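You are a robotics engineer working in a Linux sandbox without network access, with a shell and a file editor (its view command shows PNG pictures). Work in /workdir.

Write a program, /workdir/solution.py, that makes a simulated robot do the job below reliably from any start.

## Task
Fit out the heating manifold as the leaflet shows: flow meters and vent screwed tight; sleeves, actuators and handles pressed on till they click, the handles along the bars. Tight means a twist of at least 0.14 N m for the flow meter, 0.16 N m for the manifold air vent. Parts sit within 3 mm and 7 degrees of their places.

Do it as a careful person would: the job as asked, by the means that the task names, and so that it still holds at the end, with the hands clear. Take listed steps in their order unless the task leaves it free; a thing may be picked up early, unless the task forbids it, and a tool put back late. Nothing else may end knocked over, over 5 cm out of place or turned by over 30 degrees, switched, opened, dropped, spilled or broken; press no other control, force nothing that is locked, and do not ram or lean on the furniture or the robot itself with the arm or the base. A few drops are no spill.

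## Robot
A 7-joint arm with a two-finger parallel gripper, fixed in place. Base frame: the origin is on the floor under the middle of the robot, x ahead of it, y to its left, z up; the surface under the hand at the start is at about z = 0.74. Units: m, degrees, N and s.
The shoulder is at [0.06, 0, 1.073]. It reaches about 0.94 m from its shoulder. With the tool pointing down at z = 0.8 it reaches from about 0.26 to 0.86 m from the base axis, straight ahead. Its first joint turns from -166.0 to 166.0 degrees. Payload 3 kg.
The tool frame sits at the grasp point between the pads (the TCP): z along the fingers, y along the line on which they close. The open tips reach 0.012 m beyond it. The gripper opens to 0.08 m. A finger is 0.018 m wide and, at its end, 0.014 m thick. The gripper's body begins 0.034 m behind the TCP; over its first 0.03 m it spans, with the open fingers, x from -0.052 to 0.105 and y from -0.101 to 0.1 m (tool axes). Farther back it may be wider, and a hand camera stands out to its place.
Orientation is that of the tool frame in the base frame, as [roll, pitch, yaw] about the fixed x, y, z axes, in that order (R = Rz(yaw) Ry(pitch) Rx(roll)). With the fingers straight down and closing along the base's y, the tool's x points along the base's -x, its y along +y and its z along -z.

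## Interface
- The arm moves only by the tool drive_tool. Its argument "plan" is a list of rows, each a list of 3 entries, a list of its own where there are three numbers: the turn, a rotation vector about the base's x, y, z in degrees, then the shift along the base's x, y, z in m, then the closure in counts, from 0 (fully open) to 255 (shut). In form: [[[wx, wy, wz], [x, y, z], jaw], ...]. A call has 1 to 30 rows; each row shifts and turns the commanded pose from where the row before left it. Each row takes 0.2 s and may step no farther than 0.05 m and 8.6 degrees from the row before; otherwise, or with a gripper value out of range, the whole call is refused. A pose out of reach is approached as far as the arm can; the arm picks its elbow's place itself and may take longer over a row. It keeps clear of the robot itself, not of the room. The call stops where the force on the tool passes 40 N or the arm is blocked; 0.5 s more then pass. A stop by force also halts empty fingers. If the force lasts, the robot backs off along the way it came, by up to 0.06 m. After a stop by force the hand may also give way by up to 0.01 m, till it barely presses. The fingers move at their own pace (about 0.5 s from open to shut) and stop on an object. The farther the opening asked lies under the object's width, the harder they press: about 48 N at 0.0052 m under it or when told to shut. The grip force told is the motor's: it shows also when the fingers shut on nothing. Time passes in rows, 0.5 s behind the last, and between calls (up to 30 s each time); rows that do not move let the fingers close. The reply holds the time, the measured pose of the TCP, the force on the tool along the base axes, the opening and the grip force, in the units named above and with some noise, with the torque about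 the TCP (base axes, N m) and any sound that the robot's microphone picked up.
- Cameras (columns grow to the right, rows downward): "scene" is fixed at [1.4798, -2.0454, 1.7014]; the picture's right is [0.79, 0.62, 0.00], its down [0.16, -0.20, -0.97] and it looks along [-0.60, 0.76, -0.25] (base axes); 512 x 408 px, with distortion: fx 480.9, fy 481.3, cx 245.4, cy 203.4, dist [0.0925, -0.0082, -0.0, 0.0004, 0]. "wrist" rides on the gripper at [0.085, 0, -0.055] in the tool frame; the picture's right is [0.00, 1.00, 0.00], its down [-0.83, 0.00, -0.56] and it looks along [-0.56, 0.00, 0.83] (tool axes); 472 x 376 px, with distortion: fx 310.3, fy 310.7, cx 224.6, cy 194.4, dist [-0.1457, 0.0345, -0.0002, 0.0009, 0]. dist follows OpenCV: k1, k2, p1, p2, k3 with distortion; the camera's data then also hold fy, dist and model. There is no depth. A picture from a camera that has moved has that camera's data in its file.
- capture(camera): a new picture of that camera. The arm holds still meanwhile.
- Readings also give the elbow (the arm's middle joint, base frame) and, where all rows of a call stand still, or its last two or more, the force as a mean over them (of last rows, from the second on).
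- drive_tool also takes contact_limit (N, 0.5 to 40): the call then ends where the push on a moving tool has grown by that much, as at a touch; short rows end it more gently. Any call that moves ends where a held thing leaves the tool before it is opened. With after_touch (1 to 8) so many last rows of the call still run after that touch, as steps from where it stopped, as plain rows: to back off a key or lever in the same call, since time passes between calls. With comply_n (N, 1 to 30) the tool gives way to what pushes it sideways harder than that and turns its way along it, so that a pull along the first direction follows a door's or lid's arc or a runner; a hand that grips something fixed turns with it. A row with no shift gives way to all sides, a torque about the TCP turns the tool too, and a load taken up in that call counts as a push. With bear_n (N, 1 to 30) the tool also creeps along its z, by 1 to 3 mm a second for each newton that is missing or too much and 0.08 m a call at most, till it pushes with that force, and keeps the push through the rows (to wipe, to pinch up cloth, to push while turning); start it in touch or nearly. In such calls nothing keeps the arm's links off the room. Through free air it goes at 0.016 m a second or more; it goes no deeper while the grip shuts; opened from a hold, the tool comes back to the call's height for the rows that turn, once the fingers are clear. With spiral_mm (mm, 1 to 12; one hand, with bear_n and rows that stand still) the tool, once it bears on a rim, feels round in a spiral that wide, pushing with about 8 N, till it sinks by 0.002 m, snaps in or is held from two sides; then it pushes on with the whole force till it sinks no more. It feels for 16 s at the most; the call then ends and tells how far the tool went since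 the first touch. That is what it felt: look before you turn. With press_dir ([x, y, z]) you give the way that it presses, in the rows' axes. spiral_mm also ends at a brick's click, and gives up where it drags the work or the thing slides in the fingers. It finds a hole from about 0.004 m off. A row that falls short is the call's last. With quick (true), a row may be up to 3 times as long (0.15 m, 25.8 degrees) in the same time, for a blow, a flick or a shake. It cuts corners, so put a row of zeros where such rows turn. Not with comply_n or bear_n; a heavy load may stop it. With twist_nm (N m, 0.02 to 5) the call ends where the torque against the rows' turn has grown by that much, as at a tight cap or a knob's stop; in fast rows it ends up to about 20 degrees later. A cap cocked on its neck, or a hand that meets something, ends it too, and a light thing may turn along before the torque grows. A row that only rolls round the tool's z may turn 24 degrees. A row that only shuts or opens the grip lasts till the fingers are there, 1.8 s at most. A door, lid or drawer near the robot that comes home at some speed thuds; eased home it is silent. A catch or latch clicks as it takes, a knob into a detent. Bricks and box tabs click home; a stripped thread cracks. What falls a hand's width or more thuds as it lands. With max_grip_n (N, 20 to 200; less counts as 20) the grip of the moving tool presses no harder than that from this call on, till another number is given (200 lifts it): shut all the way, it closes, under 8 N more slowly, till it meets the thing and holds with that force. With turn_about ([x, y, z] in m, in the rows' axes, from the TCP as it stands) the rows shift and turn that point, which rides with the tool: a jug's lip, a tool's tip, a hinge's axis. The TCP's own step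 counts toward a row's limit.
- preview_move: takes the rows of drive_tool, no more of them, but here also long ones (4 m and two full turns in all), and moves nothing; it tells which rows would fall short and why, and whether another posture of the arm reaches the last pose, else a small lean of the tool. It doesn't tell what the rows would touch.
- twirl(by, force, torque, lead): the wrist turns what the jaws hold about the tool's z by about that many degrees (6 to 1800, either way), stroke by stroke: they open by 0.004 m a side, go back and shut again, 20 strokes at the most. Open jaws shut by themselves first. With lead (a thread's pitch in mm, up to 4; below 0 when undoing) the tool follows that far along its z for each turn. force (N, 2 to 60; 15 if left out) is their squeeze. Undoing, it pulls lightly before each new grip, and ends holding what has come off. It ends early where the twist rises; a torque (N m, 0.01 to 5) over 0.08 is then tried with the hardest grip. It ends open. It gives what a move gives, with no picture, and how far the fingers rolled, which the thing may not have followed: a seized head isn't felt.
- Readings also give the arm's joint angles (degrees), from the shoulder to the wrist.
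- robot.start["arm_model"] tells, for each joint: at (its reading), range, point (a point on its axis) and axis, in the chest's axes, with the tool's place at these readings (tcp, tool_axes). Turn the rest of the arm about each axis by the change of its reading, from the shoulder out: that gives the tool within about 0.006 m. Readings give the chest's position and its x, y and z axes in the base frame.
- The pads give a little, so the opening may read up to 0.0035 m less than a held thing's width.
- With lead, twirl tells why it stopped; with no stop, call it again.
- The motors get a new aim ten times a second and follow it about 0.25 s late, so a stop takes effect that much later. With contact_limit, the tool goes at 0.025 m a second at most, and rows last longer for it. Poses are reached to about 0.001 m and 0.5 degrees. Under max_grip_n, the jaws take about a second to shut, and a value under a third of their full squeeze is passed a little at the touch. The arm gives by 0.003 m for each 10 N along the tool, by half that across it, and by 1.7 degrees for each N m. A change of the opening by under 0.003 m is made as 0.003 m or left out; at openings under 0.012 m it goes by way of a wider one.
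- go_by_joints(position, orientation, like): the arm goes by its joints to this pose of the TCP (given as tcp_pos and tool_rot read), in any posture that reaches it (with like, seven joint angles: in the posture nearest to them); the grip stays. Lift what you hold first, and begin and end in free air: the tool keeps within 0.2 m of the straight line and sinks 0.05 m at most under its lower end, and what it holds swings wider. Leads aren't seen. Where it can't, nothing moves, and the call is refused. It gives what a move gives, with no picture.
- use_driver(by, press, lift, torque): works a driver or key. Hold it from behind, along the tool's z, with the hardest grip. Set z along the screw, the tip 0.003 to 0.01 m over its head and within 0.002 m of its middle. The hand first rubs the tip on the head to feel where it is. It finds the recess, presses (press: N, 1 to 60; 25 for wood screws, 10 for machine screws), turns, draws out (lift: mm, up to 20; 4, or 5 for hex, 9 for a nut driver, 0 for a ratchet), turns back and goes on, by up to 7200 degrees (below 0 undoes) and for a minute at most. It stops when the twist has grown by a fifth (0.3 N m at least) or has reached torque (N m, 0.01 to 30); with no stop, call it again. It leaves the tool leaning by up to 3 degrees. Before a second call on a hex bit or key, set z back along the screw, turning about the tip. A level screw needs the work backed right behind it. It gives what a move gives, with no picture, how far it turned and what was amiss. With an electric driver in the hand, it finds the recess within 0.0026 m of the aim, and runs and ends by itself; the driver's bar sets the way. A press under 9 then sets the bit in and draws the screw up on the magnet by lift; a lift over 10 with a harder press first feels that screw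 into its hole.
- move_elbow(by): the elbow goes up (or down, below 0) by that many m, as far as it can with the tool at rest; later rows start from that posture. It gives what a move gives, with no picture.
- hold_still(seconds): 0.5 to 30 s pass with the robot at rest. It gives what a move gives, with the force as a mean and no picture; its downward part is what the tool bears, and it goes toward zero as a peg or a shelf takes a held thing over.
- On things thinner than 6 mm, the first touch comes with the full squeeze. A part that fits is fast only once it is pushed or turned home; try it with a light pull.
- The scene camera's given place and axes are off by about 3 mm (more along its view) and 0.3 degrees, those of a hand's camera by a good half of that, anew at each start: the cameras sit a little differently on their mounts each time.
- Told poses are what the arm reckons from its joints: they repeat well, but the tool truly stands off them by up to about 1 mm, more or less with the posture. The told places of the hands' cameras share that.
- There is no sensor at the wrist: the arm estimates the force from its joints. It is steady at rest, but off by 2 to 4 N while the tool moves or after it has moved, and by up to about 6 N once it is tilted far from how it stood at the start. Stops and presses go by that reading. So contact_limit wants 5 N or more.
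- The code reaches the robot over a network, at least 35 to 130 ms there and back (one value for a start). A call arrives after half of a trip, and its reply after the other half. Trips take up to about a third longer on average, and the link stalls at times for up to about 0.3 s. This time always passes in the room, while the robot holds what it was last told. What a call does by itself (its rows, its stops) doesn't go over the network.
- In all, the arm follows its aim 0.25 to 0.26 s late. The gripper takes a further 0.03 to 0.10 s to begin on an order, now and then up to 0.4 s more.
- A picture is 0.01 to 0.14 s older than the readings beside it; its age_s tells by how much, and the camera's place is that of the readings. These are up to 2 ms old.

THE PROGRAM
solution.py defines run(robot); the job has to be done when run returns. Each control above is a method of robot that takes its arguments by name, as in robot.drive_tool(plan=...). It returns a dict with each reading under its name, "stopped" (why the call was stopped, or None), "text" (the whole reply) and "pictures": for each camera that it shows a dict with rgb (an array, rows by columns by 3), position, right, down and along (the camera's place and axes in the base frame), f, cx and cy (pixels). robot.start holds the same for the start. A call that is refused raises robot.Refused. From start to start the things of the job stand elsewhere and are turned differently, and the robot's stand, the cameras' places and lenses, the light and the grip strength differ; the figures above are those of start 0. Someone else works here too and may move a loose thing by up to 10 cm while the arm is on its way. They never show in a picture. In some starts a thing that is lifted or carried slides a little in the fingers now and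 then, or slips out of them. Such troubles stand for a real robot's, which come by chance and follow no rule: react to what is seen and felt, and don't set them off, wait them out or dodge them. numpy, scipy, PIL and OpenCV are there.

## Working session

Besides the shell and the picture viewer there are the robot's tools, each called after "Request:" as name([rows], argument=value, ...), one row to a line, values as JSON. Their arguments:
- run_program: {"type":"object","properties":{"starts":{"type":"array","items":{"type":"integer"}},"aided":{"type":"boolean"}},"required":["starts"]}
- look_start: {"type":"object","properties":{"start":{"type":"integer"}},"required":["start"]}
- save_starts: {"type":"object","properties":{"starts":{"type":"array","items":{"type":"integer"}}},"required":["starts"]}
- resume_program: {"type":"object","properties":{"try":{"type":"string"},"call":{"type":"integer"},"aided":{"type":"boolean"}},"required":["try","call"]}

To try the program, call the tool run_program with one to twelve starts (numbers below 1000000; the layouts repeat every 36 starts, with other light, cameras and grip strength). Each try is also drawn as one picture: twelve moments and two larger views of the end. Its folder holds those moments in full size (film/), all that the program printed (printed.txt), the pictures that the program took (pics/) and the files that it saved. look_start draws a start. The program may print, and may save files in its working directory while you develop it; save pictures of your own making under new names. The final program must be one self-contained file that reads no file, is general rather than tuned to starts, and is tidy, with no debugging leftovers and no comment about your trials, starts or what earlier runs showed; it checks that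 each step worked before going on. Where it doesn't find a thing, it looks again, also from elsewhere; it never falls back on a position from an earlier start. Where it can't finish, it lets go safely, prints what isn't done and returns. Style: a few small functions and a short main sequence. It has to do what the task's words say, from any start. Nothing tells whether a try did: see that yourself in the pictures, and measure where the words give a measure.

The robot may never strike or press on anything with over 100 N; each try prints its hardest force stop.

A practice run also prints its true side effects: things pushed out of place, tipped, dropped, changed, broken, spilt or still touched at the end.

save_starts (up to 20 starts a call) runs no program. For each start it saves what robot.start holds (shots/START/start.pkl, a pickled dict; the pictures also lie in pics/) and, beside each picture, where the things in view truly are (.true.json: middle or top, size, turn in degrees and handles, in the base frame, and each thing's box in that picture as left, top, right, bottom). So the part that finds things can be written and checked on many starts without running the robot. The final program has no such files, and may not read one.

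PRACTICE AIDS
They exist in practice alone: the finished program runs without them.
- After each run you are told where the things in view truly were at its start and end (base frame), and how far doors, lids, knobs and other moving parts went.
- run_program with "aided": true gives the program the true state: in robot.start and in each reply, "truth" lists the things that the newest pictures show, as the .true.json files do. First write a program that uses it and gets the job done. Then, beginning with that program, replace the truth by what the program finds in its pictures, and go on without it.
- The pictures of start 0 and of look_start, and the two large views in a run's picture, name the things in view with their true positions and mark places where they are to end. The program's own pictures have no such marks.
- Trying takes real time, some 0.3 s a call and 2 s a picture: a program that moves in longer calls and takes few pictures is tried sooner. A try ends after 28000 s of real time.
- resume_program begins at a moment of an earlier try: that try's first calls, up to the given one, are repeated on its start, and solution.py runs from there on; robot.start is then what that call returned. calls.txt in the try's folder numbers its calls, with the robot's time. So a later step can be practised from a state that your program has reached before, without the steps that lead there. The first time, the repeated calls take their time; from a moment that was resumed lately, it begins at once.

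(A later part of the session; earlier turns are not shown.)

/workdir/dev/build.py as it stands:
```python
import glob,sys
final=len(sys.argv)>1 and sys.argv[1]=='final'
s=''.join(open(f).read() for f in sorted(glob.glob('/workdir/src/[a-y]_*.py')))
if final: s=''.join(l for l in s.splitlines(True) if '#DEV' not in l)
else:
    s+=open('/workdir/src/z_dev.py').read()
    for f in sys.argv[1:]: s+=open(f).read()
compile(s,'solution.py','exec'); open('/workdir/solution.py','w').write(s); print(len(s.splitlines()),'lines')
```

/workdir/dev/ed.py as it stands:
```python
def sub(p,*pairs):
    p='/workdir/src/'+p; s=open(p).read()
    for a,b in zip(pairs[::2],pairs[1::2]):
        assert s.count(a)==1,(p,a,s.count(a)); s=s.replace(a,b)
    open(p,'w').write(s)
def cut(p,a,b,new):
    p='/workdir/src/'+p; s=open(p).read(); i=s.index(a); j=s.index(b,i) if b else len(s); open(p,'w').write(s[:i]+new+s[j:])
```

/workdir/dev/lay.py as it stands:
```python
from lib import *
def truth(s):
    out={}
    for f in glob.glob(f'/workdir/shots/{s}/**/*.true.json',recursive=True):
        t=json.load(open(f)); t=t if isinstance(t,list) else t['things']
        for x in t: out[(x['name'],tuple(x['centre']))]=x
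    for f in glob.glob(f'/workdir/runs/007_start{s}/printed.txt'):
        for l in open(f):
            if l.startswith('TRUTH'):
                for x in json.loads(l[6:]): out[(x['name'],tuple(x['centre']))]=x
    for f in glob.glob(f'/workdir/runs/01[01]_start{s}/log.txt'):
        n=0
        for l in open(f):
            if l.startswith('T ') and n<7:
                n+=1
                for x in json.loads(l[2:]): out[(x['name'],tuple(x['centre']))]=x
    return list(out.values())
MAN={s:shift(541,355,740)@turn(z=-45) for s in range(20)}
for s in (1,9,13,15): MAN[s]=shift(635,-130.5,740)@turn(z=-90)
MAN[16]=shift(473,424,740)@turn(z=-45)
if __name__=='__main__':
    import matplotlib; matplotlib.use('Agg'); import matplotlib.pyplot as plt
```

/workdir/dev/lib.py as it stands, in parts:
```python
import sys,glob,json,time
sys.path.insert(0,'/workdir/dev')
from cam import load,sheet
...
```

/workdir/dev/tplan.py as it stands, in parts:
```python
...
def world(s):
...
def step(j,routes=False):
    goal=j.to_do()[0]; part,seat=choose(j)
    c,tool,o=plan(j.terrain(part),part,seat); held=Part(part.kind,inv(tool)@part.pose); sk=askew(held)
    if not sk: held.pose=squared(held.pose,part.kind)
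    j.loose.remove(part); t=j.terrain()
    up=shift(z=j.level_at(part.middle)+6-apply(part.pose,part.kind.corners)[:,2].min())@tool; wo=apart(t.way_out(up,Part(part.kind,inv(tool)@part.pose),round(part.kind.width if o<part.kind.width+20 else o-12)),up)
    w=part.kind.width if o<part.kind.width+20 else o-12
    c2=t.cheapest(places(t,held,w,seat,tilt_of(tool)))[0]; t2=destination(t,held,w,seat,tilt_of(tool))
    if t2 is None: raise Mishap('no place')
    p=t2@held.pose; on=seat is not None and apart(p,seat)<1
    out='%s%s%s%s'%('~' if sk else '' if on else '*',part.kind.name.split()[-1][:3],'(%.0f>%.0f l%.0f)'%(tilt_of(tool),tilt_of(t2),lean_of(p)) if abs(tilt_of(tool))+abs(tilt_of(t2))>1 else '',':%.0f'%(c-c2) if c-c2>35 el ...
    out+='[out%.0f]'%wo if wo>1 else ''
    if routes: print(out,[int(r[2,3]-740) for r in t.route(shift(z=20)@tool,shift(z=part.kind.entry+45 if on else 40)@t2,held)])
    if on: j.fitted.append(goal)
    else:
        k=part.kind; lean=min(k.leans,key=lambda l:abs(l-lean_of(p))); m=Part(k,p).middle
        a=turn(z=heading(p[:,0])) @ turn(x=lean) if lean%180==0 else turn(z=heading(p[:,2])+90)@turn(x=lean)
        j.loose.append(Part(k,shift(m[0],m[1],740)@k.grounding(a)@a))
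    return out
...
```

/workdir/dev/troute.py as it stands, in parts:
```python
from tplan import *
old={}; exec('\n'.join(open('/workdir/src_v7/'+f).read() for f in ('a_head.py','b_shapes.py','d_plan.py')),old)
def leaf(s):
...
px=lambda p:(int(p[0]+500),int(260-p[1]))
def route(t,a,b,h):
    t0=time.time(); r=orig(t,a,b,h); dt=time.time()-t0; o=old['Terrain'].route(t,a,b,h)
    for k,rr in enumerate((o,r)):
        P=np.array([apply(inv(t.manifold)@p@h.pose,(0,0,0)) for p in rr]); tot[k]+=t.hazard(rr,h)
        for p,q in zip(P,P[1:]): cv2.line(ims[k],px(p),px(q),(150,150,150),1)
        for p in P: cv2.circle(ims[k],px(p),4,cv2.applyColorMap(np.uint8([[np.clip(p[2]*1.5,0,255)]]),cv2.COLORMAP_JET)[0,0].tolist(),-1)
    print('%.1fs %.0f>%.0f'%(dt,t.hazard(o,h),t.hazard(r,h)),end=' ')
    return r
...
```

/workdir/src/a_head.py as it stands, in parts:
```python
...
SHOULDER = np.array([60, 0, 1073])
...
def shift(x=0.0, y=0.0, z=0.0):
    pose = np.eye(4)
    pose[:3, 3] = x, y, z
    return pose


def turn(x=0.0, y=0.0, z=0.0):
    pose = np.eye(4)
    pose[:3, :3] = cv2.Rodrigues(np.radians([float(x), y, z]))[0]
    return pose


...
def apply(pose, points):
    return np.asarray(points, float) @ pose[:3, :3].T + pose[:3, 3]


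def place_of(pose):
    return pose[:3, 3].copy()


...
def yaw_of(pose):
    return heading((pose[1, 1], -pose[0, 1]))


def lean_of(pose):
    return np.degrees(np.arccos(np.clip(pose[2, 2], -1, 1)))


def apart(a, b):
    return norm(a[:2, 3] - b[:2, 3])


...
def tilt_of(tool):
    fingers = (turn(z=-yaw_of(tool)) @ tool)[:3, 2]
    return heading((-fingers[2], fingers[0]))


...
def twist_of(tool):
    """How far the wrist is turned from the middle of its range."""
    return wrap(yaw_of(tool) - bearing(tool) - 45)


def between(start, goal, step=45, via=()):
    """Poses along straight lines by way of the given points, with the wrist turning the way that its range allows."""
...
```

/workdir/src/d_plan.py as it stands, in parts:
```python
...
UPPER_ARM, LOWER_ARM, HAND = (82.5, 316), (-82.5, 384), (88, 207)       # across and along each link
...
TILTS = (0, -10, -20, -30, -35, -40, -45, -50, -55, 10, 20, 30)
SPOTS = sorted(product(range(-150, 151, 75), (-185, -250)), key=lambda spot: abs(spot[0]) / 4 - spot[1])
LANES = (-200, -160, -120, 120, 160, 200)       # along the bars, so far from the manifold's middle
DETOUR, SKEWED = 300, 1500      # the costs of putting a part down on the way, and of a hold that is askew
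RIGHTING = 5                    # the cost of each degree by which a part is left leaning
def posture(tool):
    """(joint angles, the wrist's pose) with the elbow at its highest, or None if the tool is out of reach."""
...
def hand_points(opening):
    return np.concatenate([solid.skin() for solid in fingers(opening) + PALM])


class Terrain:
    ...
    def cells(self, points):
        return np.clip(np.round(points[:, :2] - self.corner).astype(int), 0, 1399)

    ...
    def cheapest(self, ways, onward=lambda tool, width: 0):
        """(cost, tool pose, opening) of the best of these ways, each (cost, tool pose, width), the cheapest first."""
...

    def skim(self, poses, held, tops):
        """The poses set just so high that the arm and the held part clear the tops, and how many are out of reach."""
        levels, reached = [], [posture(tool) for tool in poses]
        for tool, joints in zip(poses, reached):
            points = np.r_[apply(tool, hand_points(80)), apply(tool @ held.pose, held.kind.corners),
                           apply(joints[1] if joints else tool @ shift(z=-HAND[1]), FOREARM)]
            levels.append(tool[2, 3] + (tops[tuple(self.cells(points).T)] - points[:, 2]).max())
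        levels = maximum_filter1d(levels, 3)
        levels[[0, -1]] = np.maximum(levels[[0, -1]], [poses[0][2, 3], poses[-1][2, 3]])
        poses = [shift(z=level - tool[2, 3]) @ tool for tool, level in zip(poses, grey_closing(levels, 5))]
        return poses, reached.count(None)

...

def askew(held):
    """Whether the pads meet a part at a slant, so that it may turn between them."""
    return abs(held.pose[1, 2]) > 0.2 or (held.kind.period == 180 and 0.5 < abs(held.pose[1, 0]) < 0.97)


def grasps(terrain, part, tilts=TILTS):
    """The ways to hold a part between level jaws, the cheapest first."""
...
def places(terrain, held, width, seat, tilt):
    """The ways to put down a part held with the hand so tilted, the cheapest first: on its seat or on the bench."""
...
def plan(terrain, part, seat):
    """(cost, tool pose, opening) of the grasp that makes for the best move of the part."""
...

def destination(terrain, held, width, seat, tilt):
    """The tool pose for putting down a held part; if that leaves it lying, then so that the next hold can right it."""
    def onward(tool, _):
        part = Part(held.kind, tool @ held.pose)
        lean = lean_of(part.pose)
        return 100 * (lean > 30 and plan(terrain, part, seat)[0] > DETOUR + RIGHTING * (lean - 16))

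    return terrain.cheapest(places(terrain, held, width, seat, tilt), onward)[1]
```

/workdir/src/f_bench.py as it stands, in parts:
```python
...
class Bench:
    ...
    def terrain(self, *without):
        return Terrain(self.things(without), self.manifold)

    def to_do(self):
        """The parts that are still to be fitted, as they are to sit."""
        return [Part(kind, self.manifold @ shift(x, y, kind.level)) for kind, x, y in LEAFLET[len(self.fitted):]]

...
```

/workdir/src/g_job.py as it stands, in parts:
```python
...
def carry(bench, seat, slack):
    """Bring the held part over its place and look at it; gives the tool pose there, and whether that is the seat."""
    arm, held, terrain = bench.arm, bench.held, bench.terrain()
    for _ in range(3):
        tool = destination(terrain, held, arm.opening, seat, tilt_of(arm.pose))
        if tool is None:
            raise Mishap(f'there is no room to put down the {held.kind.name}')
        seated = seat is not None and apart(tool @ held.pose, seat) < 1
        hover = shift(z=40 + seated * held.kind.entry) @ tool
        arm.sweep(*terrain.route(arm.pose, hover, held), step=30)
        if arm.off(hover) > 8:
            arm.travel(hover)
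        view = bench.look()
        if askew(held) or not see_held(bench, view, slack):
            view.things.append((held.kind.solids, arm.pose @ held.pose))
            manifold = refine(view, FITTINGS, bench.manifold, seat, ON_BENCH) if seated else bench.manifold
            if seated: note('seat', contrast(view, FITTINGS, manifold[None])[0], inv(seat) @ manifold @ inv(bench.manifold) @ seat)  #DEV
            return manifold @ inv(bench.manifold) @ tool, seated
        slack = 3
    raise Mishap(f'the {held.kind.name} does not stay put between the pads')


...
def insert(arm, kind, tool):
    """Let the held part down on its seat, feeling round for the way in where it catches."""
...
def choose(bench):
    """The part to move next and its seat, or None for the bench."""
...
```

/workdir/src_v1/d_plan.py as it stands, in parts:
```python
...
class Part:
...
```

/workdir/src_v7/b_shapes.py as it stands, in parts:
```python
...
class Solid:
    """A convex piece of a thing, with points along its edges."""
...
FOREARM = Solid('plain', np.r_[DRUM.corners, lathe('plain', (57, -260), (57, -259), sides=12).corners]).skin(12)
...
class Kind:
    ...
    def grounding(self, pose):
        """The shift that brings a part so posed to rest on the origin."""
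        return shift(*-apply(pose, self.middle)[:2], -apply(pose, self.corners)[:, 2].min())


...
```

```bash
cd /workdir/dev; cat > /tmp/e3.py <<'EOF'
import sys; sys.path.insert(0,'/workdir/dev')
from ed import *
sub('d_plan.py','LANES = (-200, -160, -120, 120, 160, 200)       #','LANES = (-260, -200, -140, 120, 160, 200)       #')
cut('d_plan.py','    def skim(','def askew(','''    def skim(self, poses, load, tops):
        """The poses set just so high that the arm and its load clear the tops, and how many are out of reach."""
        levels, reached = [], [posture(tool) for tool in poses]
        for tool, joints in zip(poses, reached):
            points = np.r_[apply(tool, load), apply(joints[1] if joints else tool @ shift(z=-HAND[1]), FOREARM)]
            levels.append(tool[2, 3] + (tops[tuple(self.cells(points).T)] - points[:, 2]).max())
        levels = maximum_filter1d(levels, 3)
        levels[[0, -1]] = np.maximum(levels[[0, -1]], [poses[0][2, 3], poses[-1][2, 3]])
        poses = [shift(z=level - tool[2, 3]) @ tool for tool, level in zip(poses, grey_closing(levels, 5))]
        return poses, reached.count(None)

    def hazard(self, poses, held):
        """How likely a part that fell on this way would end in the manifold, out of reach or on the floor."""
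        points = np.array([apply(tool @ held.pose, (0, 0, 0)) for tool in poses])
        x, y, fall = apply(inv(self.manifold), points).T
        aside = np.hypot(np.maximum(np.abs(x + 40) - 174, 0), np.maximum(np.abs(y) - 75, 0))
        rooms = np.clip([aside, 900 - norm((points - SHOULDER)[:, :2], axis=1), y + 330], 0, None)
        return np.exp(-rooms / (20 + 0.7 * fall)).sum(axis=0)[1:] @ norm(np.diff(points, axis=0), axis=1)

    def route(self, start, goal, held, opening):
        """Poses that carry a held part to the goal: low over the bench, and round the manifold rather than over it."""
        tops = cv2.dilate(self.heights[9], np.ones((25, 25))) + 16
        load = np.r_[hand_points(round(opening)), apply(held.pose, held.kind.corners)]
        x, _, z = apply(inv(self.manifold), place_of(goal))
        detours = {((end, -y, z), (end, y, z), (x, y, z))[first:]
                   for y in LANES for end in (-150 - abs(y), 70 + abs(y)) for first in range(4)}
        lines = [between(start, goal, 25, [apply(self.manifold, point) for point in via]) for via in sorted(detours)]
        ways = [self.skim([start] + line, load, tops) for line in lines]
        return min(ways, key=lambda way: self.hazard(way[0], held) + 200 * way[1])[0] + [goal]


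''')
cut('d_plan.py','def destination(',None,'''def destination(terrain, held, width, seat, start):
    """The tool pose for putting down a held part; if that leaves it lying, then so that the next hold can right it."""
    def onward(tool, _):
        part = Part(held.kind, tool @ held.pose)
        lean = lean_of(part.pose)
        stuck = lean > 30 and plan(terrain, part, seat)[0] > DETOUR + RIGHTING * (lean - 16)
        return 100 * stuck

    ways = [(cost + apart(tool, start) / 8, tool, width)
            for cost, tool, _ in places(terrain, held, width, seat, tilt_of(start))]
    return terrain.cheapest(sorted(ways, key=lambda way: way[0]), onward)[1]
'''.replace('''        stuck = lean > 30 and plan(terrain, part, seat)[0] > DETOUR + RIGHTING * (lean - 16)
        return 100 * stuck
''','''        return 100 * (lean > 30 and plan(terrain, part, seat)[0] > DETOUR + RIGHTING * (lean - 16))
'''))
sub('g_job.py','seat, tilt_of(arm.pose))','seat, arm.pose)','hover, held), step=30)','hover, held, arm.opening), step=30)')
EOF
python3 /tmp/e3.py; sed -i 's/t2=destination(t,held,w,seat,tilt_of(tool))/t2=destination(t,held,w,seat,tool)/; s/else 40)@t2,held)\])/else 40)@t2,held,w)])/' tplan.py; sed -i 's/def route(t,a,b,h):/def route(t,a,b,h,w):/; s/r=orig(t,a,b,h)/r=orig(t,a,b,h,w)/' troute.py; python3 troute.py 0 | cut -c1-250
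```

```text
{'name': 'manifold leaflet', 'centre': [0.525, 0.768, 0.873], 'size': [0.42, 0.193, 0.265], 'yaw': -28.0, 'tilt': 0, 'foot_top_z': [0.74, 1.005]}
0.8s 371>473 *act(-35>-35 l0):118 [105, 105, 105, 105, 105, 105, 105, 106, 106, 106, 118, 118, 132, 143, 143, 143, 143, 143, 143, 143, 143, 143, 143, 132, 132, 132, 75]
0.8s 440>380 ins [64, 64, 64, 64, 64, 46, 46, 46, 46, 46, 57, 80, 90, 90, 90, 82, 82, 82, 82, 82, 82, 107, 138, 138, 138, 138, 138, 138, 138, 167, 167]
0.8s 401>341 ins [64, 64, 64, 64, 64, 64, 49, 46, 46, 46, 46, 46, 80, 100, 100, 100, 100, 100, 111, 138, 138, 138, 138, 138, 138, 138, 167, 167]
0.8s 286>285 ins [138, 138, 138, 138, 138, 138, 138, 138, 138, 138, 138, 167, 167]
0.8s 413>252 met [75, 75, 75, 75, 75, 75, 75, 75, 75, 75, 75, 63, 57, 57, 57, 57, 57, 57, 109, 111, 111, 111, 111, 111, 111, 111, 137, 149, 149, 178, 178]
0.8s 355>225 met [75, 75, 75, 75, 75, 75, 75, 75, 75, 75, 63, 57, 57, 57, 57, 57, 57, 105, 111, 111, 111, 111, 111, 137, 149, 149, 178, 178]
0.8s 284>215 met [75, 75, 75, 75, 75, 75, 75, 75, 75, 75, 75, 75, 75, 57, 57, 57, 57, 57, 57, 78, 96, 125, 125, 137, 149, 149, 178, 178]
0.8s 554>288 ven [89, 89, 89, 89, 76, 76, 76, 76, 76, 76, 76, 76, 76, 76, 75, 58, 58, 58, 58, 58, 58, 87, 112, 112, 112, 112, 112, 110, 110, 110, 110, 110, 138, 150, 150, 179, 179]
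0.8s 259>212 sle [52, 52, 52, 52, 69, 69, 69, 69, 85, 95, 100, 118, 127, 137, 190, 190, 190, 192, 192]
0.7s 294>271 sle [77, 77, 77, 77, 77, 77, 77, 77, 69, 69, 69, 69, 69, 69, 69, 69, 69, 69, 90, 90, 102, 102, 102, 125, 125, 133, 190, 190, 190, 192, 192]
0.8s 349>288 sle [113, 113, 113, 113, 113, 100, 69, 69, 69, 69, 69, 69, 69, 69, 69, 69, 69, 99, 102, 102, 102, 102, 102, 125, 125, 133, 190, 190, 190, 192, 192]
0.7s 318>294 act [127, 127, 127, 160, 193, 193, 193, 193, 193, 193, 193, 193, 193, 184]
0.8s 307>289 act [65, 65, 65, 65, 90, 103, 114, 117, 117, 128, 160, 162, 162, 162, 162, 181, 183, 184, 184]
0.8s 316>246 act(-10>-10 l0):84 [55, 55, 55, 55, 62, 77, 118, 138, 155, 167, 172, 172, 172, 172, 182, 183, 184, 184]
0.8s 241>238 the [64, 64, 64, 64, 64, 108, 124, 126, 138, 138, 138, 163, 167, 167]
0.9s 237>191 the [64, 64, 64, 64, 64, 64, 64, 64, 64, 64, 64, 64, 49, 49, 49, 49, 49, 49, 75, 92, 104, 123, 138, 140, 167, 167]
0.9s 555>370 han [35, 30, 30, 30, 30, 30, 30, 30, 44, 52, 52, 102, 102, 102, 70, 70, 70, 70, 70, 70, 84, 84, 84, 84, 88, 88, 92, 120, 128, 136, 136, 136, 136, 136, 151, 151]
0.8s 350>199 han(-10>-10 l0):92 [116, 116, 111, 49, 31, 31, 31, 31, 31, 31, 31, 31, 31, 31, 31, 31, 31, 31, 31, 31, 31, 31, 31, 31, 52, 52, 91, 91, 91, 121, 123, 136, 152, 152]
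[np.float64(6331.572260788835), np.float64(5056.302942823408)]
```

View /tmp/a.png

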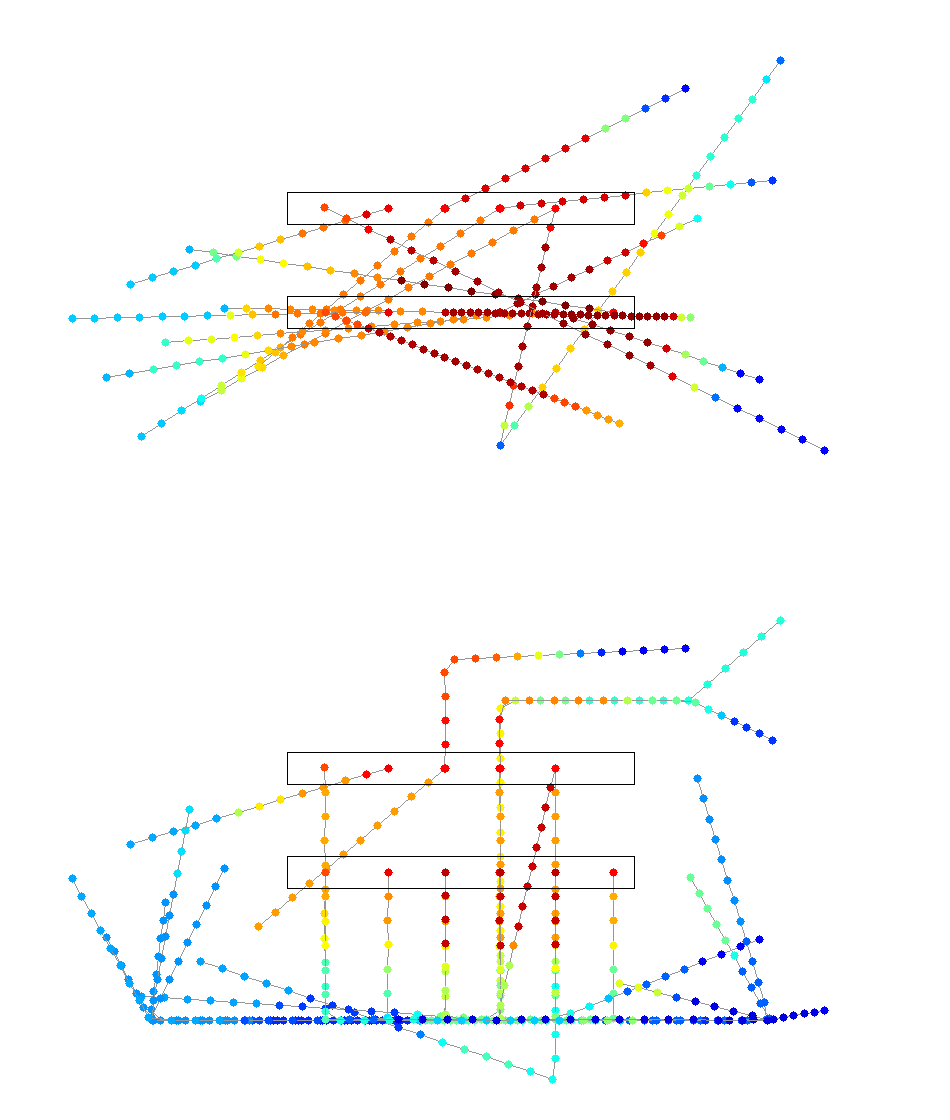

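```bash
cd /workdir/dev; cat > /tmp/e4.py <<'EOF'
import sys; sys.path.insert(0,'/workdir/dev')
from ed import *
sub('d_plan.py','np.maximum(np.abs(y) - 75, 0))','np.maximum(np.abs(y) - 60, 0))',
'''        return np.exp(-rooms / (20 + 0.7 * fall)).sum(axis=0)[1:] @ norm(np.diff(points, axis=0), axis=1)
''','''        chances = np.where(rooms > 0, 0.35 * np.exp(-rooms / (20 + 0.7 * fall)), 1).sum(axis=0)
        return chances[1:] @ norm(np.diff(points, axis=0), axis=1)
''','range(-150, 151, 75)','range(-225, 301, 75)')
EOF
python3 /tmp/e4.py; cat > /tmp/t.py <<'EOF'
import sys; sys.path.insert(0,'/workdir/dev')
from tplan import *
j=world(0); j.leaflet=[Solid('plain',[(x,y,z) for x in (-480,-60) for y,z in ((165,0),(400,0),(335,270))])]
part,seat=choose(j); c,tool,o=plan(j.terrain(part),part,seat); held=Part(part.kind,inv(tool)@part.pose); j.loose.remove(part); t=j.terrain()
print([apply(inv(j.manifold),place_of(s))[:2].round().tolist() for s in t.spots])
best={}
for cost,tl,w in places(t,held,40,None,tilt_of(tool)):
    if cost<340:
        k=tuple(apply(inv(j.manifold)@tl@held.pose,(0,0,0))[:2].round()); e=t.cost(tl,40)[0]
        if cost+e<best.get(k,(np.inf,))[0]: best[k]=round(cost+e),round(e),round(yaw_of(tl)-t.along),round(apart(tl,tool)/8)
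print(best)
g=destination(t,held,40,None,tool); print(twist_of(tool),twist_of(g),apply(inv(j.manifold),place_of(g)))
sk=t.skim
def skim(poses,load,tops):
    r=sk(poses,load,tops); print(len(poses),r[1],round(t.hazard(r[0],held)),end='; '); return r
t.skim=skim; t.route(shift(z=10)@tool,shift(z=40)@g,held,40)
EOF
python3 /tmp/t.py
```

```text
[[0.0, -185.0], [-75.0, -185.0], [-150.0, -185.0], [225.0, -185.0], [0.0, -250.0], [-75.0, -250.0], [75.0, -250.0], [-150.0, -250.0], [150.0, -250.0], [-225.0, -250.0], [225.0, -250.0], [300.0, -250.0]]
{(np.float64(0.0), np.float64(-185.0)): (310, 10, 180, 59), (np.float64(-75.0), np.float64(-185.0)): (310, 9, 180, 65), (np.float64(-150.0), np.float64(-185.0)): (309, 7, 180, 72), (np.float64(225.0), np.float64(-185.0)): (311, 8, 0, 49), (np.float64(0.0), np.float64(-250.0)): (315, 11, 0, 66), (np.float64(75.0), np.float64(-250.0)): (316, 10, 0, 62), (np.float64(-150.0), np.float64(-250.0)): (314, 7, 180, 78), (np.float64(150.0), np.float64(-250.0)): (316, 8, 0, 58), (np.float64(-225.0), np.float64(-250.0)): (315, 6, 180, 85), (np.float64(225.0), np.float64(-250.0)): (317, 7, 0, 57), (np.float64(300.0), np.float64(-250.0)): (317, 6, 0, 56), (np.float64(-75.0), np.float64(-250.0)): (320, 5, 150, 72)}
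130.0281147430394 -97.2828872570135 [ 225.  -185.    35.1]
34 0 33; 63 0 351; 78 24 407; 86 37 616; 55 0 358; 66 17 302; 65 40 426; 77 31 554; 60 34 327; 50 0 414; 58 9 257; 69 26 508; 56 28 251; 38 9 105; 34 0 47; 34 0 37; 34 0 46; 34 0 34; 34 0 33; 34 0 34; 34 0 37; 34 0 42; 34 0 48; 43 12 89; 34 0 42; 34 0 30; 51 17 102; 34 0 49; 34 0 33; 34 0 34; 34 8 122; 
```

```bash
cd /workdir/dev; (python3 troute.py 0 > /tmp/o0.txt; cp /tmp/a.png /tmp/r0.png; python3 troute.py 11 > /tmp/o11.txt; cp /tmp/a.png /tmp/r11.png;python3 troute.py 16 > /tmp/o16.txt; cp /tmp/a.png /tmp/r16.png; python3 troute.py 9 > /tmp/o9.txt; cp /tmp/a.png /tmp/r9.png); for s in 0 11 16 9; do cut -d[ -f1 /tmp/o$s.txt | tail -n +2 | cut -d' ' -f2- | tr '\n' ';'; echo; done; python3 -c "
import cv2,numpy as np
I=[cv2.imread(f'/tmp/r{s}.png')[560:] for s in (0,11,16,9)]
cv2.imwrite('/tmp/a.png',cv2.resize(np.vstack([np.hstack(I[:2]),np.hstack(I[2:])]),None,fx=.7,fy=.7,interpolation=cv2.INTER_AREA))"
```

```text
37>30 *act(-35>-35 l0):118 ;310>174 ins ;280>159 ins ;220>158 ins ;221>90 met ;168>86 met ;220>93 met ;451>96 ven ;117>91 sle ;211>115 sle ;252>112 sle ;221>127 act ;166>108 act ;122>94 act(-10>-10 l0):84 ;168>104 the ;161>84 the ;365>167 han ;129>81 han(-10>-10 l0):92 ;;
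21>17 *act(-35>-35 l0):119 ;356>160 ins ;294>146 ins ;233>136 ins ;341>87 met ;279>85 met ;225>89 met ;457>94 ven ;150>89 sle ;217>95 sle ;96>83 sle:65 ;209>120 act ;169>105 act ;109>85 act(-10>-10 l0):100 ;169>100 the ;173>90 the ;367>166 han ;157>71 han ;;
359>165 ins ;276>155 ins:74 ;188>148 ins:73 ;338>93 met ;276>88 met ;215>113 met ;411>104 ven ;146>88 sle ;193>90 sle ;277>110 sle ;106>94 act ;97>79 act(-10>-10 l0):77 ;125>95 act(-10>-10 l0):83 ;155>102 the ;167>90 the ;395>163 han ;22>19 *han ;114>70 han ;;
32>22 *act(-30>-30 l0):116 ;7>7 *han:66 ;343>146 ins ;292>140 ins ;219>126 ins ;334>91 met ;277>88 met ;218>86 met ;447>96 ven ;155>89 sle ;193>127 sle ;267>145 sle(-10>-10 l0):110;221>131 act ;152>105 act ;109>84 act(-10>-10 l0):79 ;151>96 the ;168>87 the ;108>74 han ;;
```

View /tmp/a.png

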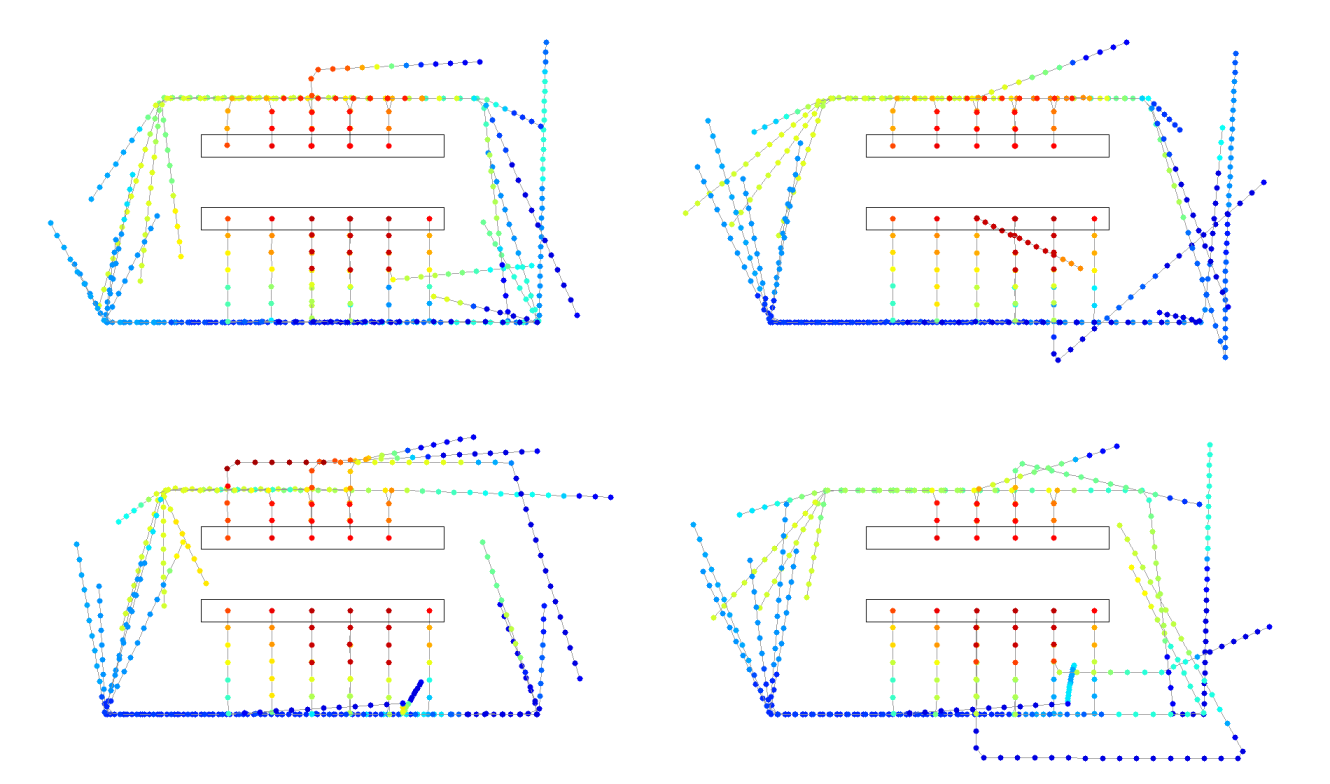

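```bash
cd /workdir/dev; cat > recmap.py <<'EOF'
from tplan import *
s=int(sys.argv[1]); kind=eval(sys.argv[2]); nfit=int(sys.argv[3])
j=world(s); j.leaflet=[Solid('plain',[(x,y,z) for x in (-500,-90) for y,z in ((175,0),(400,0),(335,270))])]
for k in range(nfit):
    g=j.to_do()[0]; j.loose.remove([p for p in j.loose if p.kind is g.kind][0]); j.fitted.append(g)
j.loose=[p for p in j.loose if not p.kind.clicks]
t=j.terrain(); rng=np.random.default_rng(0)
xs=(-180,-110,-30,30,110,160,200)
print('     ',*['%4d'%x for x in xs])
for y in (200,160,135,115,100,85,0,-85,-100,-115,-135,-160):
    row=[]
    for x in xs:
        n=0
        for yaw in (10,100,190,280,55,145):
            a=turn(z=yaw)@turn(x=90); p=Part(kind,j.manifold@shift(x,y,0)@kind.grounding(a)@a)
            n+=t.cheapest(grasps(t,p))[0]<np.inf
        row.append(n)
    print('%5d'%y,*['%4d'%n for n in row],flush=True)
EOF
(time python3 recmap.py 3 INSERT 0) > /tmp/m1.txt 2>&1 & (time python3 recmap.py 3 ACTUATOR 10) > /tmp/m2.txt 2>&1; wait; paste /tmp/m1.txt /tmp/m2.txt
```

```text
      -180 -110  -30   30  110  160  200	      -180 -110  -30   30  110  160  200
  200    0    0    6    6    6    6    6	  200    0    2    6    6    6    6    6
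  160    0    2    6    6    6    6    6	  160    6    6    6    6    6    6    6
  135    5    5    6    6    6    6    6	  135    4    6    6    6    6    6    6
  115    5    4    6    6    6    6    6	  115    3    6    6    6    6    6    6
  100    0    2    4    4    6    6    6	  100    2    6    6    6    6    6    6
   85    0    5    5    4    6    6    6	   85    0    6    6    5    6    6    6
    0    0    0    0    0    0    6    6	    0    0    0    0    0    0    6    6
  -85    6    4    4    3    2    6    6	  -85    6    6    0    1    3    6    6
 -100    6    5    5    5    6    6    6	 -100    6    6    6    6    6    6    6
 -115    6    6    6    6    6    6    6	 -115    6    6    6    6    6    6    6
 -135    6    6    6    6    6    6    6	 -135    6    6    6    6    6    6    6
 -160    6    6    6    6    6    6    6	 -160    6    6    6    6    6    6    6
	
real	7m57.262s	real	6m31.929s
user	7m55.224s	user	6m28.752s
sys	0m0.115s	sys	0m0.099s
```

```bash
cd /workdir/dev; cat > /tmp/e5.py <<'EOF'
import sys; sys.path.insert(0,'/workdir/dev')
from ed import *
sub('d_plan.py','np.maximum(np.abs(y) - 60, 0))','np.maximum(np.abs(y) - 88, 0))','0.35 * np.exp(-rooms / (20 + 0.7 * fall))','0.65 * np.exp(-rooms / (20 + 0.55 * fall))',
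'(-260, -200, -140, 120, 160, 200)','(-260, -200, -150, 130, 170, 210)')
EOF
python3 /tmp/e5.py; sed -i "s#cv2.imwrite('/tmp/a.png'#cv2.imwrite(f'/tmp/r{s}.png'#" troute.py; (for s in 0 11; do python3 troute.py $s > /tmp/o$s.txt; done) & (for s in 16 9; do python3 troute.py $s > /tmp/o$s.txt; done); wait; for s in 0 11 16 9; do cut -d[ -f1 /tmp/o$s.txt | tail -n +2 | cut -d' ' -f2- | tr '\n' ';'; echo; done; python3 -c "
import cv2,numpy as np
I=[cv2.imread(f'/tmp/r{s}.png')[560:] for s in (0,11,16,9)]
cv2.imwrite('/tmp/a.png',cv2.resize(np.vstack([np.hstack(I[:2]),np.hstack(I[2:])]),None,fx=.7,fy=.7,interpolation=cv2.INTER_AREA))"
```

```text
53>42 *act(-35>-35 l0):118 ;385>260 ins ;340>248 ins ;260>259 ins ;350>147 met ;305>139 met ;238>148 met ;473>154 ven ;189>158 sle ;234>189 sle ;277>187 sle ;263>212 act ;245>194 act ;231>167 act(-10>-10 l0):84 ;188>186 the ;182>134 the ;456>267 han ;257>140 han(-10>-10 l0):92 ;;
29>24 *act(-35>-35 l0):119 ;373>249 ins ;313>248 ins ;255>234 ins ;360>140 met ;301>136 met ;239>140 met ;474>151 ven ;178>149 sle ;246>159 sle ;180>153 sle:65 ;251>196 act ;253>192 act ;196>151 act(-10>-10 l0):100 ;193>182 the ;194>141 the ;458>271 han ;294>122 han ;;
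375>250 ins ;287>258 ins:74 ;189>193 ins:73 ;350>151 met ;294>140 met ;222>179 met ;483>166 ven ;178>148 sle ;220>153 sle ;290>182 sle ;164>161 act ;183>135 act(-10>-10 l0):77 ;250>172 act(-10>-10 l0):83 ;193>188 the ;189>142 the ;459>243 han ;40>34 *han ;225>120 han ;;
46>31 *act(-30>-30 l0):116 ;15>15 *han:66 ;362>251 ins ;309>243 ins ;237>222 ins ;351>148 met ;295>141 met ;243>137 met ;474>155 ven ;186>152 sle ;212>182 sle ;273>235 sle(-10>-10 l0):110;261>221 act ;243>182 act ;204>151 act(-10>-10 l0):79 ;188>173 the ;188>137 the ;215>122 han ;;
```

View /tmp/a.png

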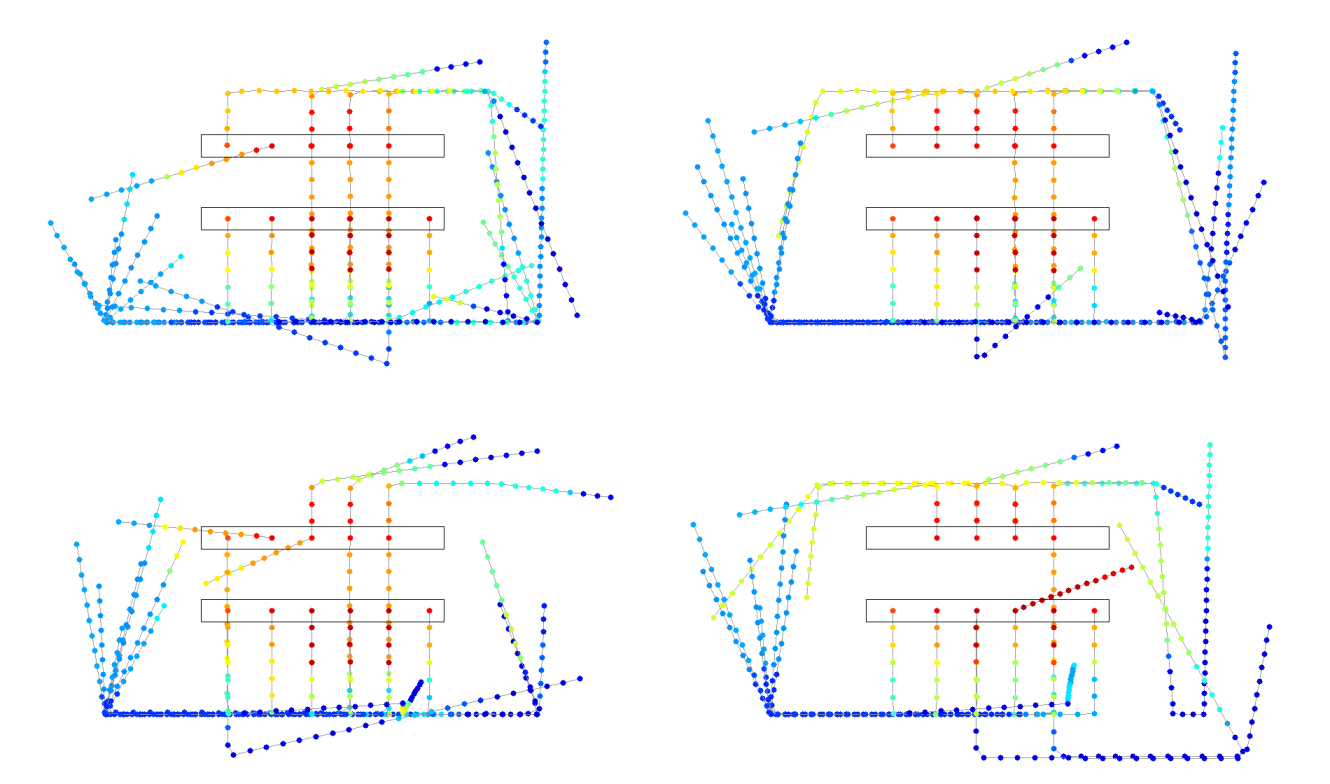

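```bash
cd /workdir; python3 dev/build.py; awk 'length>120 && !/#DEV/ {print FILENAME": "FNR": "length}' src/[a-y]*.py
```

```text
1426 lines
```

Request:
run_program(starts=[4,21,28,16], aided=true)

```text
start 4: the program ran to its end; ended at 1154 s after 452 calls; force stops 1, the hardest at 40 N; side effects: none; picture: runs/031_start4/film.png
truly, at the start (base frame, m): valve actuator middle [0.715, 0.293, 0.767], turned -16.0 degrees; locking sleeve middle [0.638, 0.154, 0.755], turned -29.0 degrees; valve actuator middle [0.784, 0.355, 0.767], turned -68.0 degrees; locking sleeve middle [0.718, 0.194, 0.755], turned -41.0 degrees; valve actuator middle [0.842, 0.24, 0.767], turned -54.0 degrees; locking sleeve middle [0.766, 0.12, 0.755], turned -18.0 degrees; red butterfly handle middle [0.528, 0.209, 0.751], turned -15.0 degrees; blue butterfly handle middle [0.632, 0.057, 0.751], turned -25.0 degrees; drilled parts board middle [0.196, 0.554, 0.749], turned -37.0 degrees
truly, at the end (base frame, m): red thermometer middle [0.424, 0.4, 0.831], turned -34.0 degrees; blue thermometer middle [0.499, 0.473, 0.831], turned -15.0 degrees; red butterfly handle middle [0.38, 0.444, 0.835], turned 135.0 degrees; blue butterfly handle middle [0.454, 0.518, 0.835], turned 135.0 degrees; drilled parts board middle [0.196, 0.554, 0.749], turned -37.0 degrees; manifold leaflet middle [0.414, 0.783, 0.873], turned -42.0 degrees
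The actuator has shifted between the pads.
The manifold is fitted out.
real 3762 s

start 21: the program ran to its end; ended at 2120 s after 571 calls; force stops 0; side effects: none; picture: runs/031_start21/film.png
truly, at the start (base frame, m): red thermometer middle [0.231, 0.562, 0.757], turned -20.0 degrees; blue thermometer middle [0.295, 0.539, 0.757], turned -20.0 degrees; valve actuator middle [0.768, 0.42, 0.767], turned -15.0 degrees; flow meter middle [0.207, 0.498, 0.777], turned -20.0 degrees; locking sleeve middle [0.68, 0.275, 0.755], turned -67.0 degrees; valve actuator middle [0.819, 0.355, 0.767], turned -76.0 degrees; flow meter middle [0.271, 0.475, 0.777], turned -20.0 degrees; locking sleeve middle [0.743, 0.333, 0.755], turned -7.0 degrees; valve actuator middle [0.818, 0.236, 0.767], turned -36.0 degrees; flow meter middle [0.335, 0.452, 0.777], turned -20.0 degrees; locking sleeve middle [0.724, 0.14, 0.755], turned -8.0 degrees; red butterfly handle middle [0.601, 0.117, 0.751], turned -14.0 degrees; blue butterfly handle middle [0.827, 0.149, 0.751], turned -48.0 degrees
truly, at the end (base frame, m): red thermometer middle [0.231, 0.562, 0.757], turned -20.0 degrees; blue thermometer middle [0.295, 0.539, 0.757], turned -20.0 degrees; valve actuator middle [0.768, 0.42, 0.767], turned -15.0 degrees; flow meter middle [0.543, 0.281, 0.851], turned 2.0 degrees; locking sleeve middle [0.68, 0.275, 0.755], turned -67.0 degrees; valve actuator middle [0.623, 0.014, 0.767], turned 34.0 degrees; flow meter middle [0.504, 0.32, 0.851], turned -11.0 degrees; locking sleeve middle [0.743, 0.333, 0.755], turned -7.0 degrees; valve actuator middle [0.818, 0.236, 0.767], turned -36.0 degrees; flow meter middle [0.405, 0.403, 0.751], turned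 175.0 degrees; locking sleeve middle [0.724, 0.14, 0.755], turned -8.0 degrees; manifold air vent middle [0.357, 0.279, 0.772], turned 32.0 degrees; red butterfly handle middle [0.601, 0.117, 0.751], turned -14.0 degrees; blue butterfly handle middle [0.827, 0.149, 0.751], turned -48.0 degrees; drilled parts board middle [0.272, 0.475, 0.749], turned -20.0 degrees
Looking again, as stopped in row 30: the held thing left the tool; the commanded pose is now the measured one.
Looking again, as stopped in row 4: the held thing left the tool; the commanded pose is now the measured one.
Not fitted: flow meter, air vent, sleeve, sleeve, sleeve, actuator, actuator, actuator, blue thermometer, red thermometer, blue handle, red handle
real 6583 s

start 28: the program ran to its end; ended at 1453 s after 476 calls; force stops 1, the hardest at 40 N; side effects: none; picture: runs/031_start28/film.png
truly, at the start (base frame, m): valve insert middle [0.55, 0.395, 0.761], turned -79.0 degrees; valve insert middle [0.563, 0.328, 0.761], turned -62.0 degrees; valve insert middle [0.575, 0.261, 0.761], turned -45.0 degrees; red thermometer middle [0.684, 0.42, 0.757], turned -79.0 degrees; blue thermometer middle [0.696, 0.353, 0.757], turned -79.0 degrees; valve actuator middle [0.703, -0.174, 0.767], turned -108.0 degrees; flow meter middle [0.617, 0.407, 0.777], turned -79.0 degrees; locking sleeve middle [0.581, -0.157, 0.755], turned -103.0 degrees; valve actuator middle [0.735, -0.265, 0.767], turned -106.0 degrees; flow meter middle [0.63, 0.34, 0.777], turned -79.0 degrees; locking sleeve middle [0.563, -0.243, 0.755], turned -92.0 degrees; valve actuator middle [0.655, -0.277, 0.767], turned -120.0 degrees; flow meter middle [0.642, 0.274, 0.777], turned -79.0 degrees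; locking sleeve middle [0.593, -0.342, 0.755], turned -72.0 degrees; manifold air vent middle [0.709, 0.286, 0.778], turned -79.0 degrees; red butterfly handle middle [0.5, -0.186, 0.751], turned -71.0 degrees
truly, at the end (base frame, m): red thermometer middle [0.533, 0.131, 0.831], turned -31.0 degrees; blue thermometer middle [0.637, 0.132, 0.831], turned -32.0 degrees; valve actuator middle [0.637, 0.075, 0.848], turned -30.0 degrees; locking sleeve middle [0.533, 0.02, 0.835], turned 75.0 degrees; valve actuator middle [0.637, -0.035, 0.848], turned -33.0 degrees; locking sleeve middle [0.533, 0.075, 0.835], turned -13.0 degrees; valve actuator middle [0.637, 0.02, 0.848], turned -58.0 degrees; locking sleeve middle [0.533, -0.035, 0.835], turned 8.0 degrees; manifold air vent middle [0.533, -0.093, 0.853], turned -18.0 degrees; red butterfly handle middle [0.533, 0.195, 0.835], turned -90.0 degrees; blue butterfly handle middle [0.637, 0.195, 0.835], turned -91.0 degrees; drilled parts board middle [0.558, 0.314, 0.749], turned -47.0 degrees; manifold leaflet middle [0.906, 0.304, 0.873], turned -83.0 degrees
The valve insert has shifted between the pads.
The flow meter has shifted between the pads.
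The flow meter has shifted between the pads.
Looking again, as the flow meter is not where it was seen.
The sleeve has shifted between the pads.
Looking again, as the sleeve is not where it was seen.
The blue handle has shifted between the pads.
The manifold is fitted out.
real 4635 s

start 16: the program ran to its end; ended at 1757 s after 669 calls; force stops 0; side effects: none; picture: runs/031_start16/film.png
truly, at the start (base frame, m): valve insert middle [0.188, 0.6, 0.761], turned -17.0 degrees; valve insert middle [0.253, 0.58, 0.761], turned 0.0 degrees; valve insert middle [0.318, 0.56, 0.761], turned 17.0 degrees; red thermometer middle [0.227, 0.73, 0.757], turned -17.0 degrees; blue thermometer middle [0.292, 0.71, 0.757], turned -17.0 degrees; valve actuator middle [0.736, 0.438, 0.767], turned -48.0 degrees; flow meter middle [0.207, 0.665, 0.777], turned -17.0 degrees; locking sleeve middle [0.594, 0.242, 0.755], turned -79.0 degrees; valve actuator middle [0.786, 0.359, 0.767], turned -20.0 degrees; flow meter middle [0.272, 0.645, 0.777], turned -17.0 degrees; locking sleeve middle [0.639, 0.322, 0.755], turned -28.0 degrees; valve actuator middle [0.814, 0.238, 0.767], turned -25.0 degrees; flow meter middle [0.337, 0.625, 0.777], turned -17.0 degrees; locking sleeve middle [0.637, 0.195, 0.755], turned -16.0 degrees; manifold air vent middle [0.357, 0.69, 0.778], turned -17.0 degrees; red butterfly handle middle [0.436, 0.243, 0.751], turned -50.0 degrees
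truly, at the end (base frame, m): red thermometer middle [0.355, 0.471, 0.831], turned -2.0 degrees; blue thermometer middle [0.428, 0.543, 0.831], turned 5.0 degrees; valve actuator middle [0.507, 0.465, 0.848], turned -122.0 degrees; flow meter middle [0.433, 0.391, 0.851], turned -4.0 degrees; locking sleeve middle [0.472, 0.352, 0.835], turned -30.0 degrees; valve actuator middle [0.468, 0.503, 0.848], turned -93.0 degrees; flow meter middle [0.395, 0.43, 0.851], turned 18.0 degrees; locking sleeve middle [0.395, 0.43, 0.835], turned 117.0 degrees; valve actuator middle [0.546, 0.426, 0.848], turned 39.0 degrees; flow meter middle [0.472, 0.352, 0.851], turned 6.0 degrees; locking sleeve middle [0.433, 0.391, 0.835], turned 54.0 degrees; manifold air vent middle [0.513, 0.311, 0.853], turned 35.0 degrees; red butterfly handle middle [0.31, 0.515, 0.835], turned 135.0 degrees; blue butterfly handle middle [0.383, 0.588, 0.835], turned -45.0 degrees; drilled parts board middle [0.272, 0.645, 0.749], turned -17.0 degrees
Looking again, as there is no room to take the valve insert.
Looking again, as there is no room to take the valve insert.
Looking again, as there is no room to take the valve insert.
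Looking again, as there is no room to take the valve insert.
The blue handle has shifted between the pads.
The red handle has shifted between the pads.
Trying again, as the red handle is not along the bar.
The red handle has shifted between the pads.
The manifold is fitted out.
real 5168 s
```

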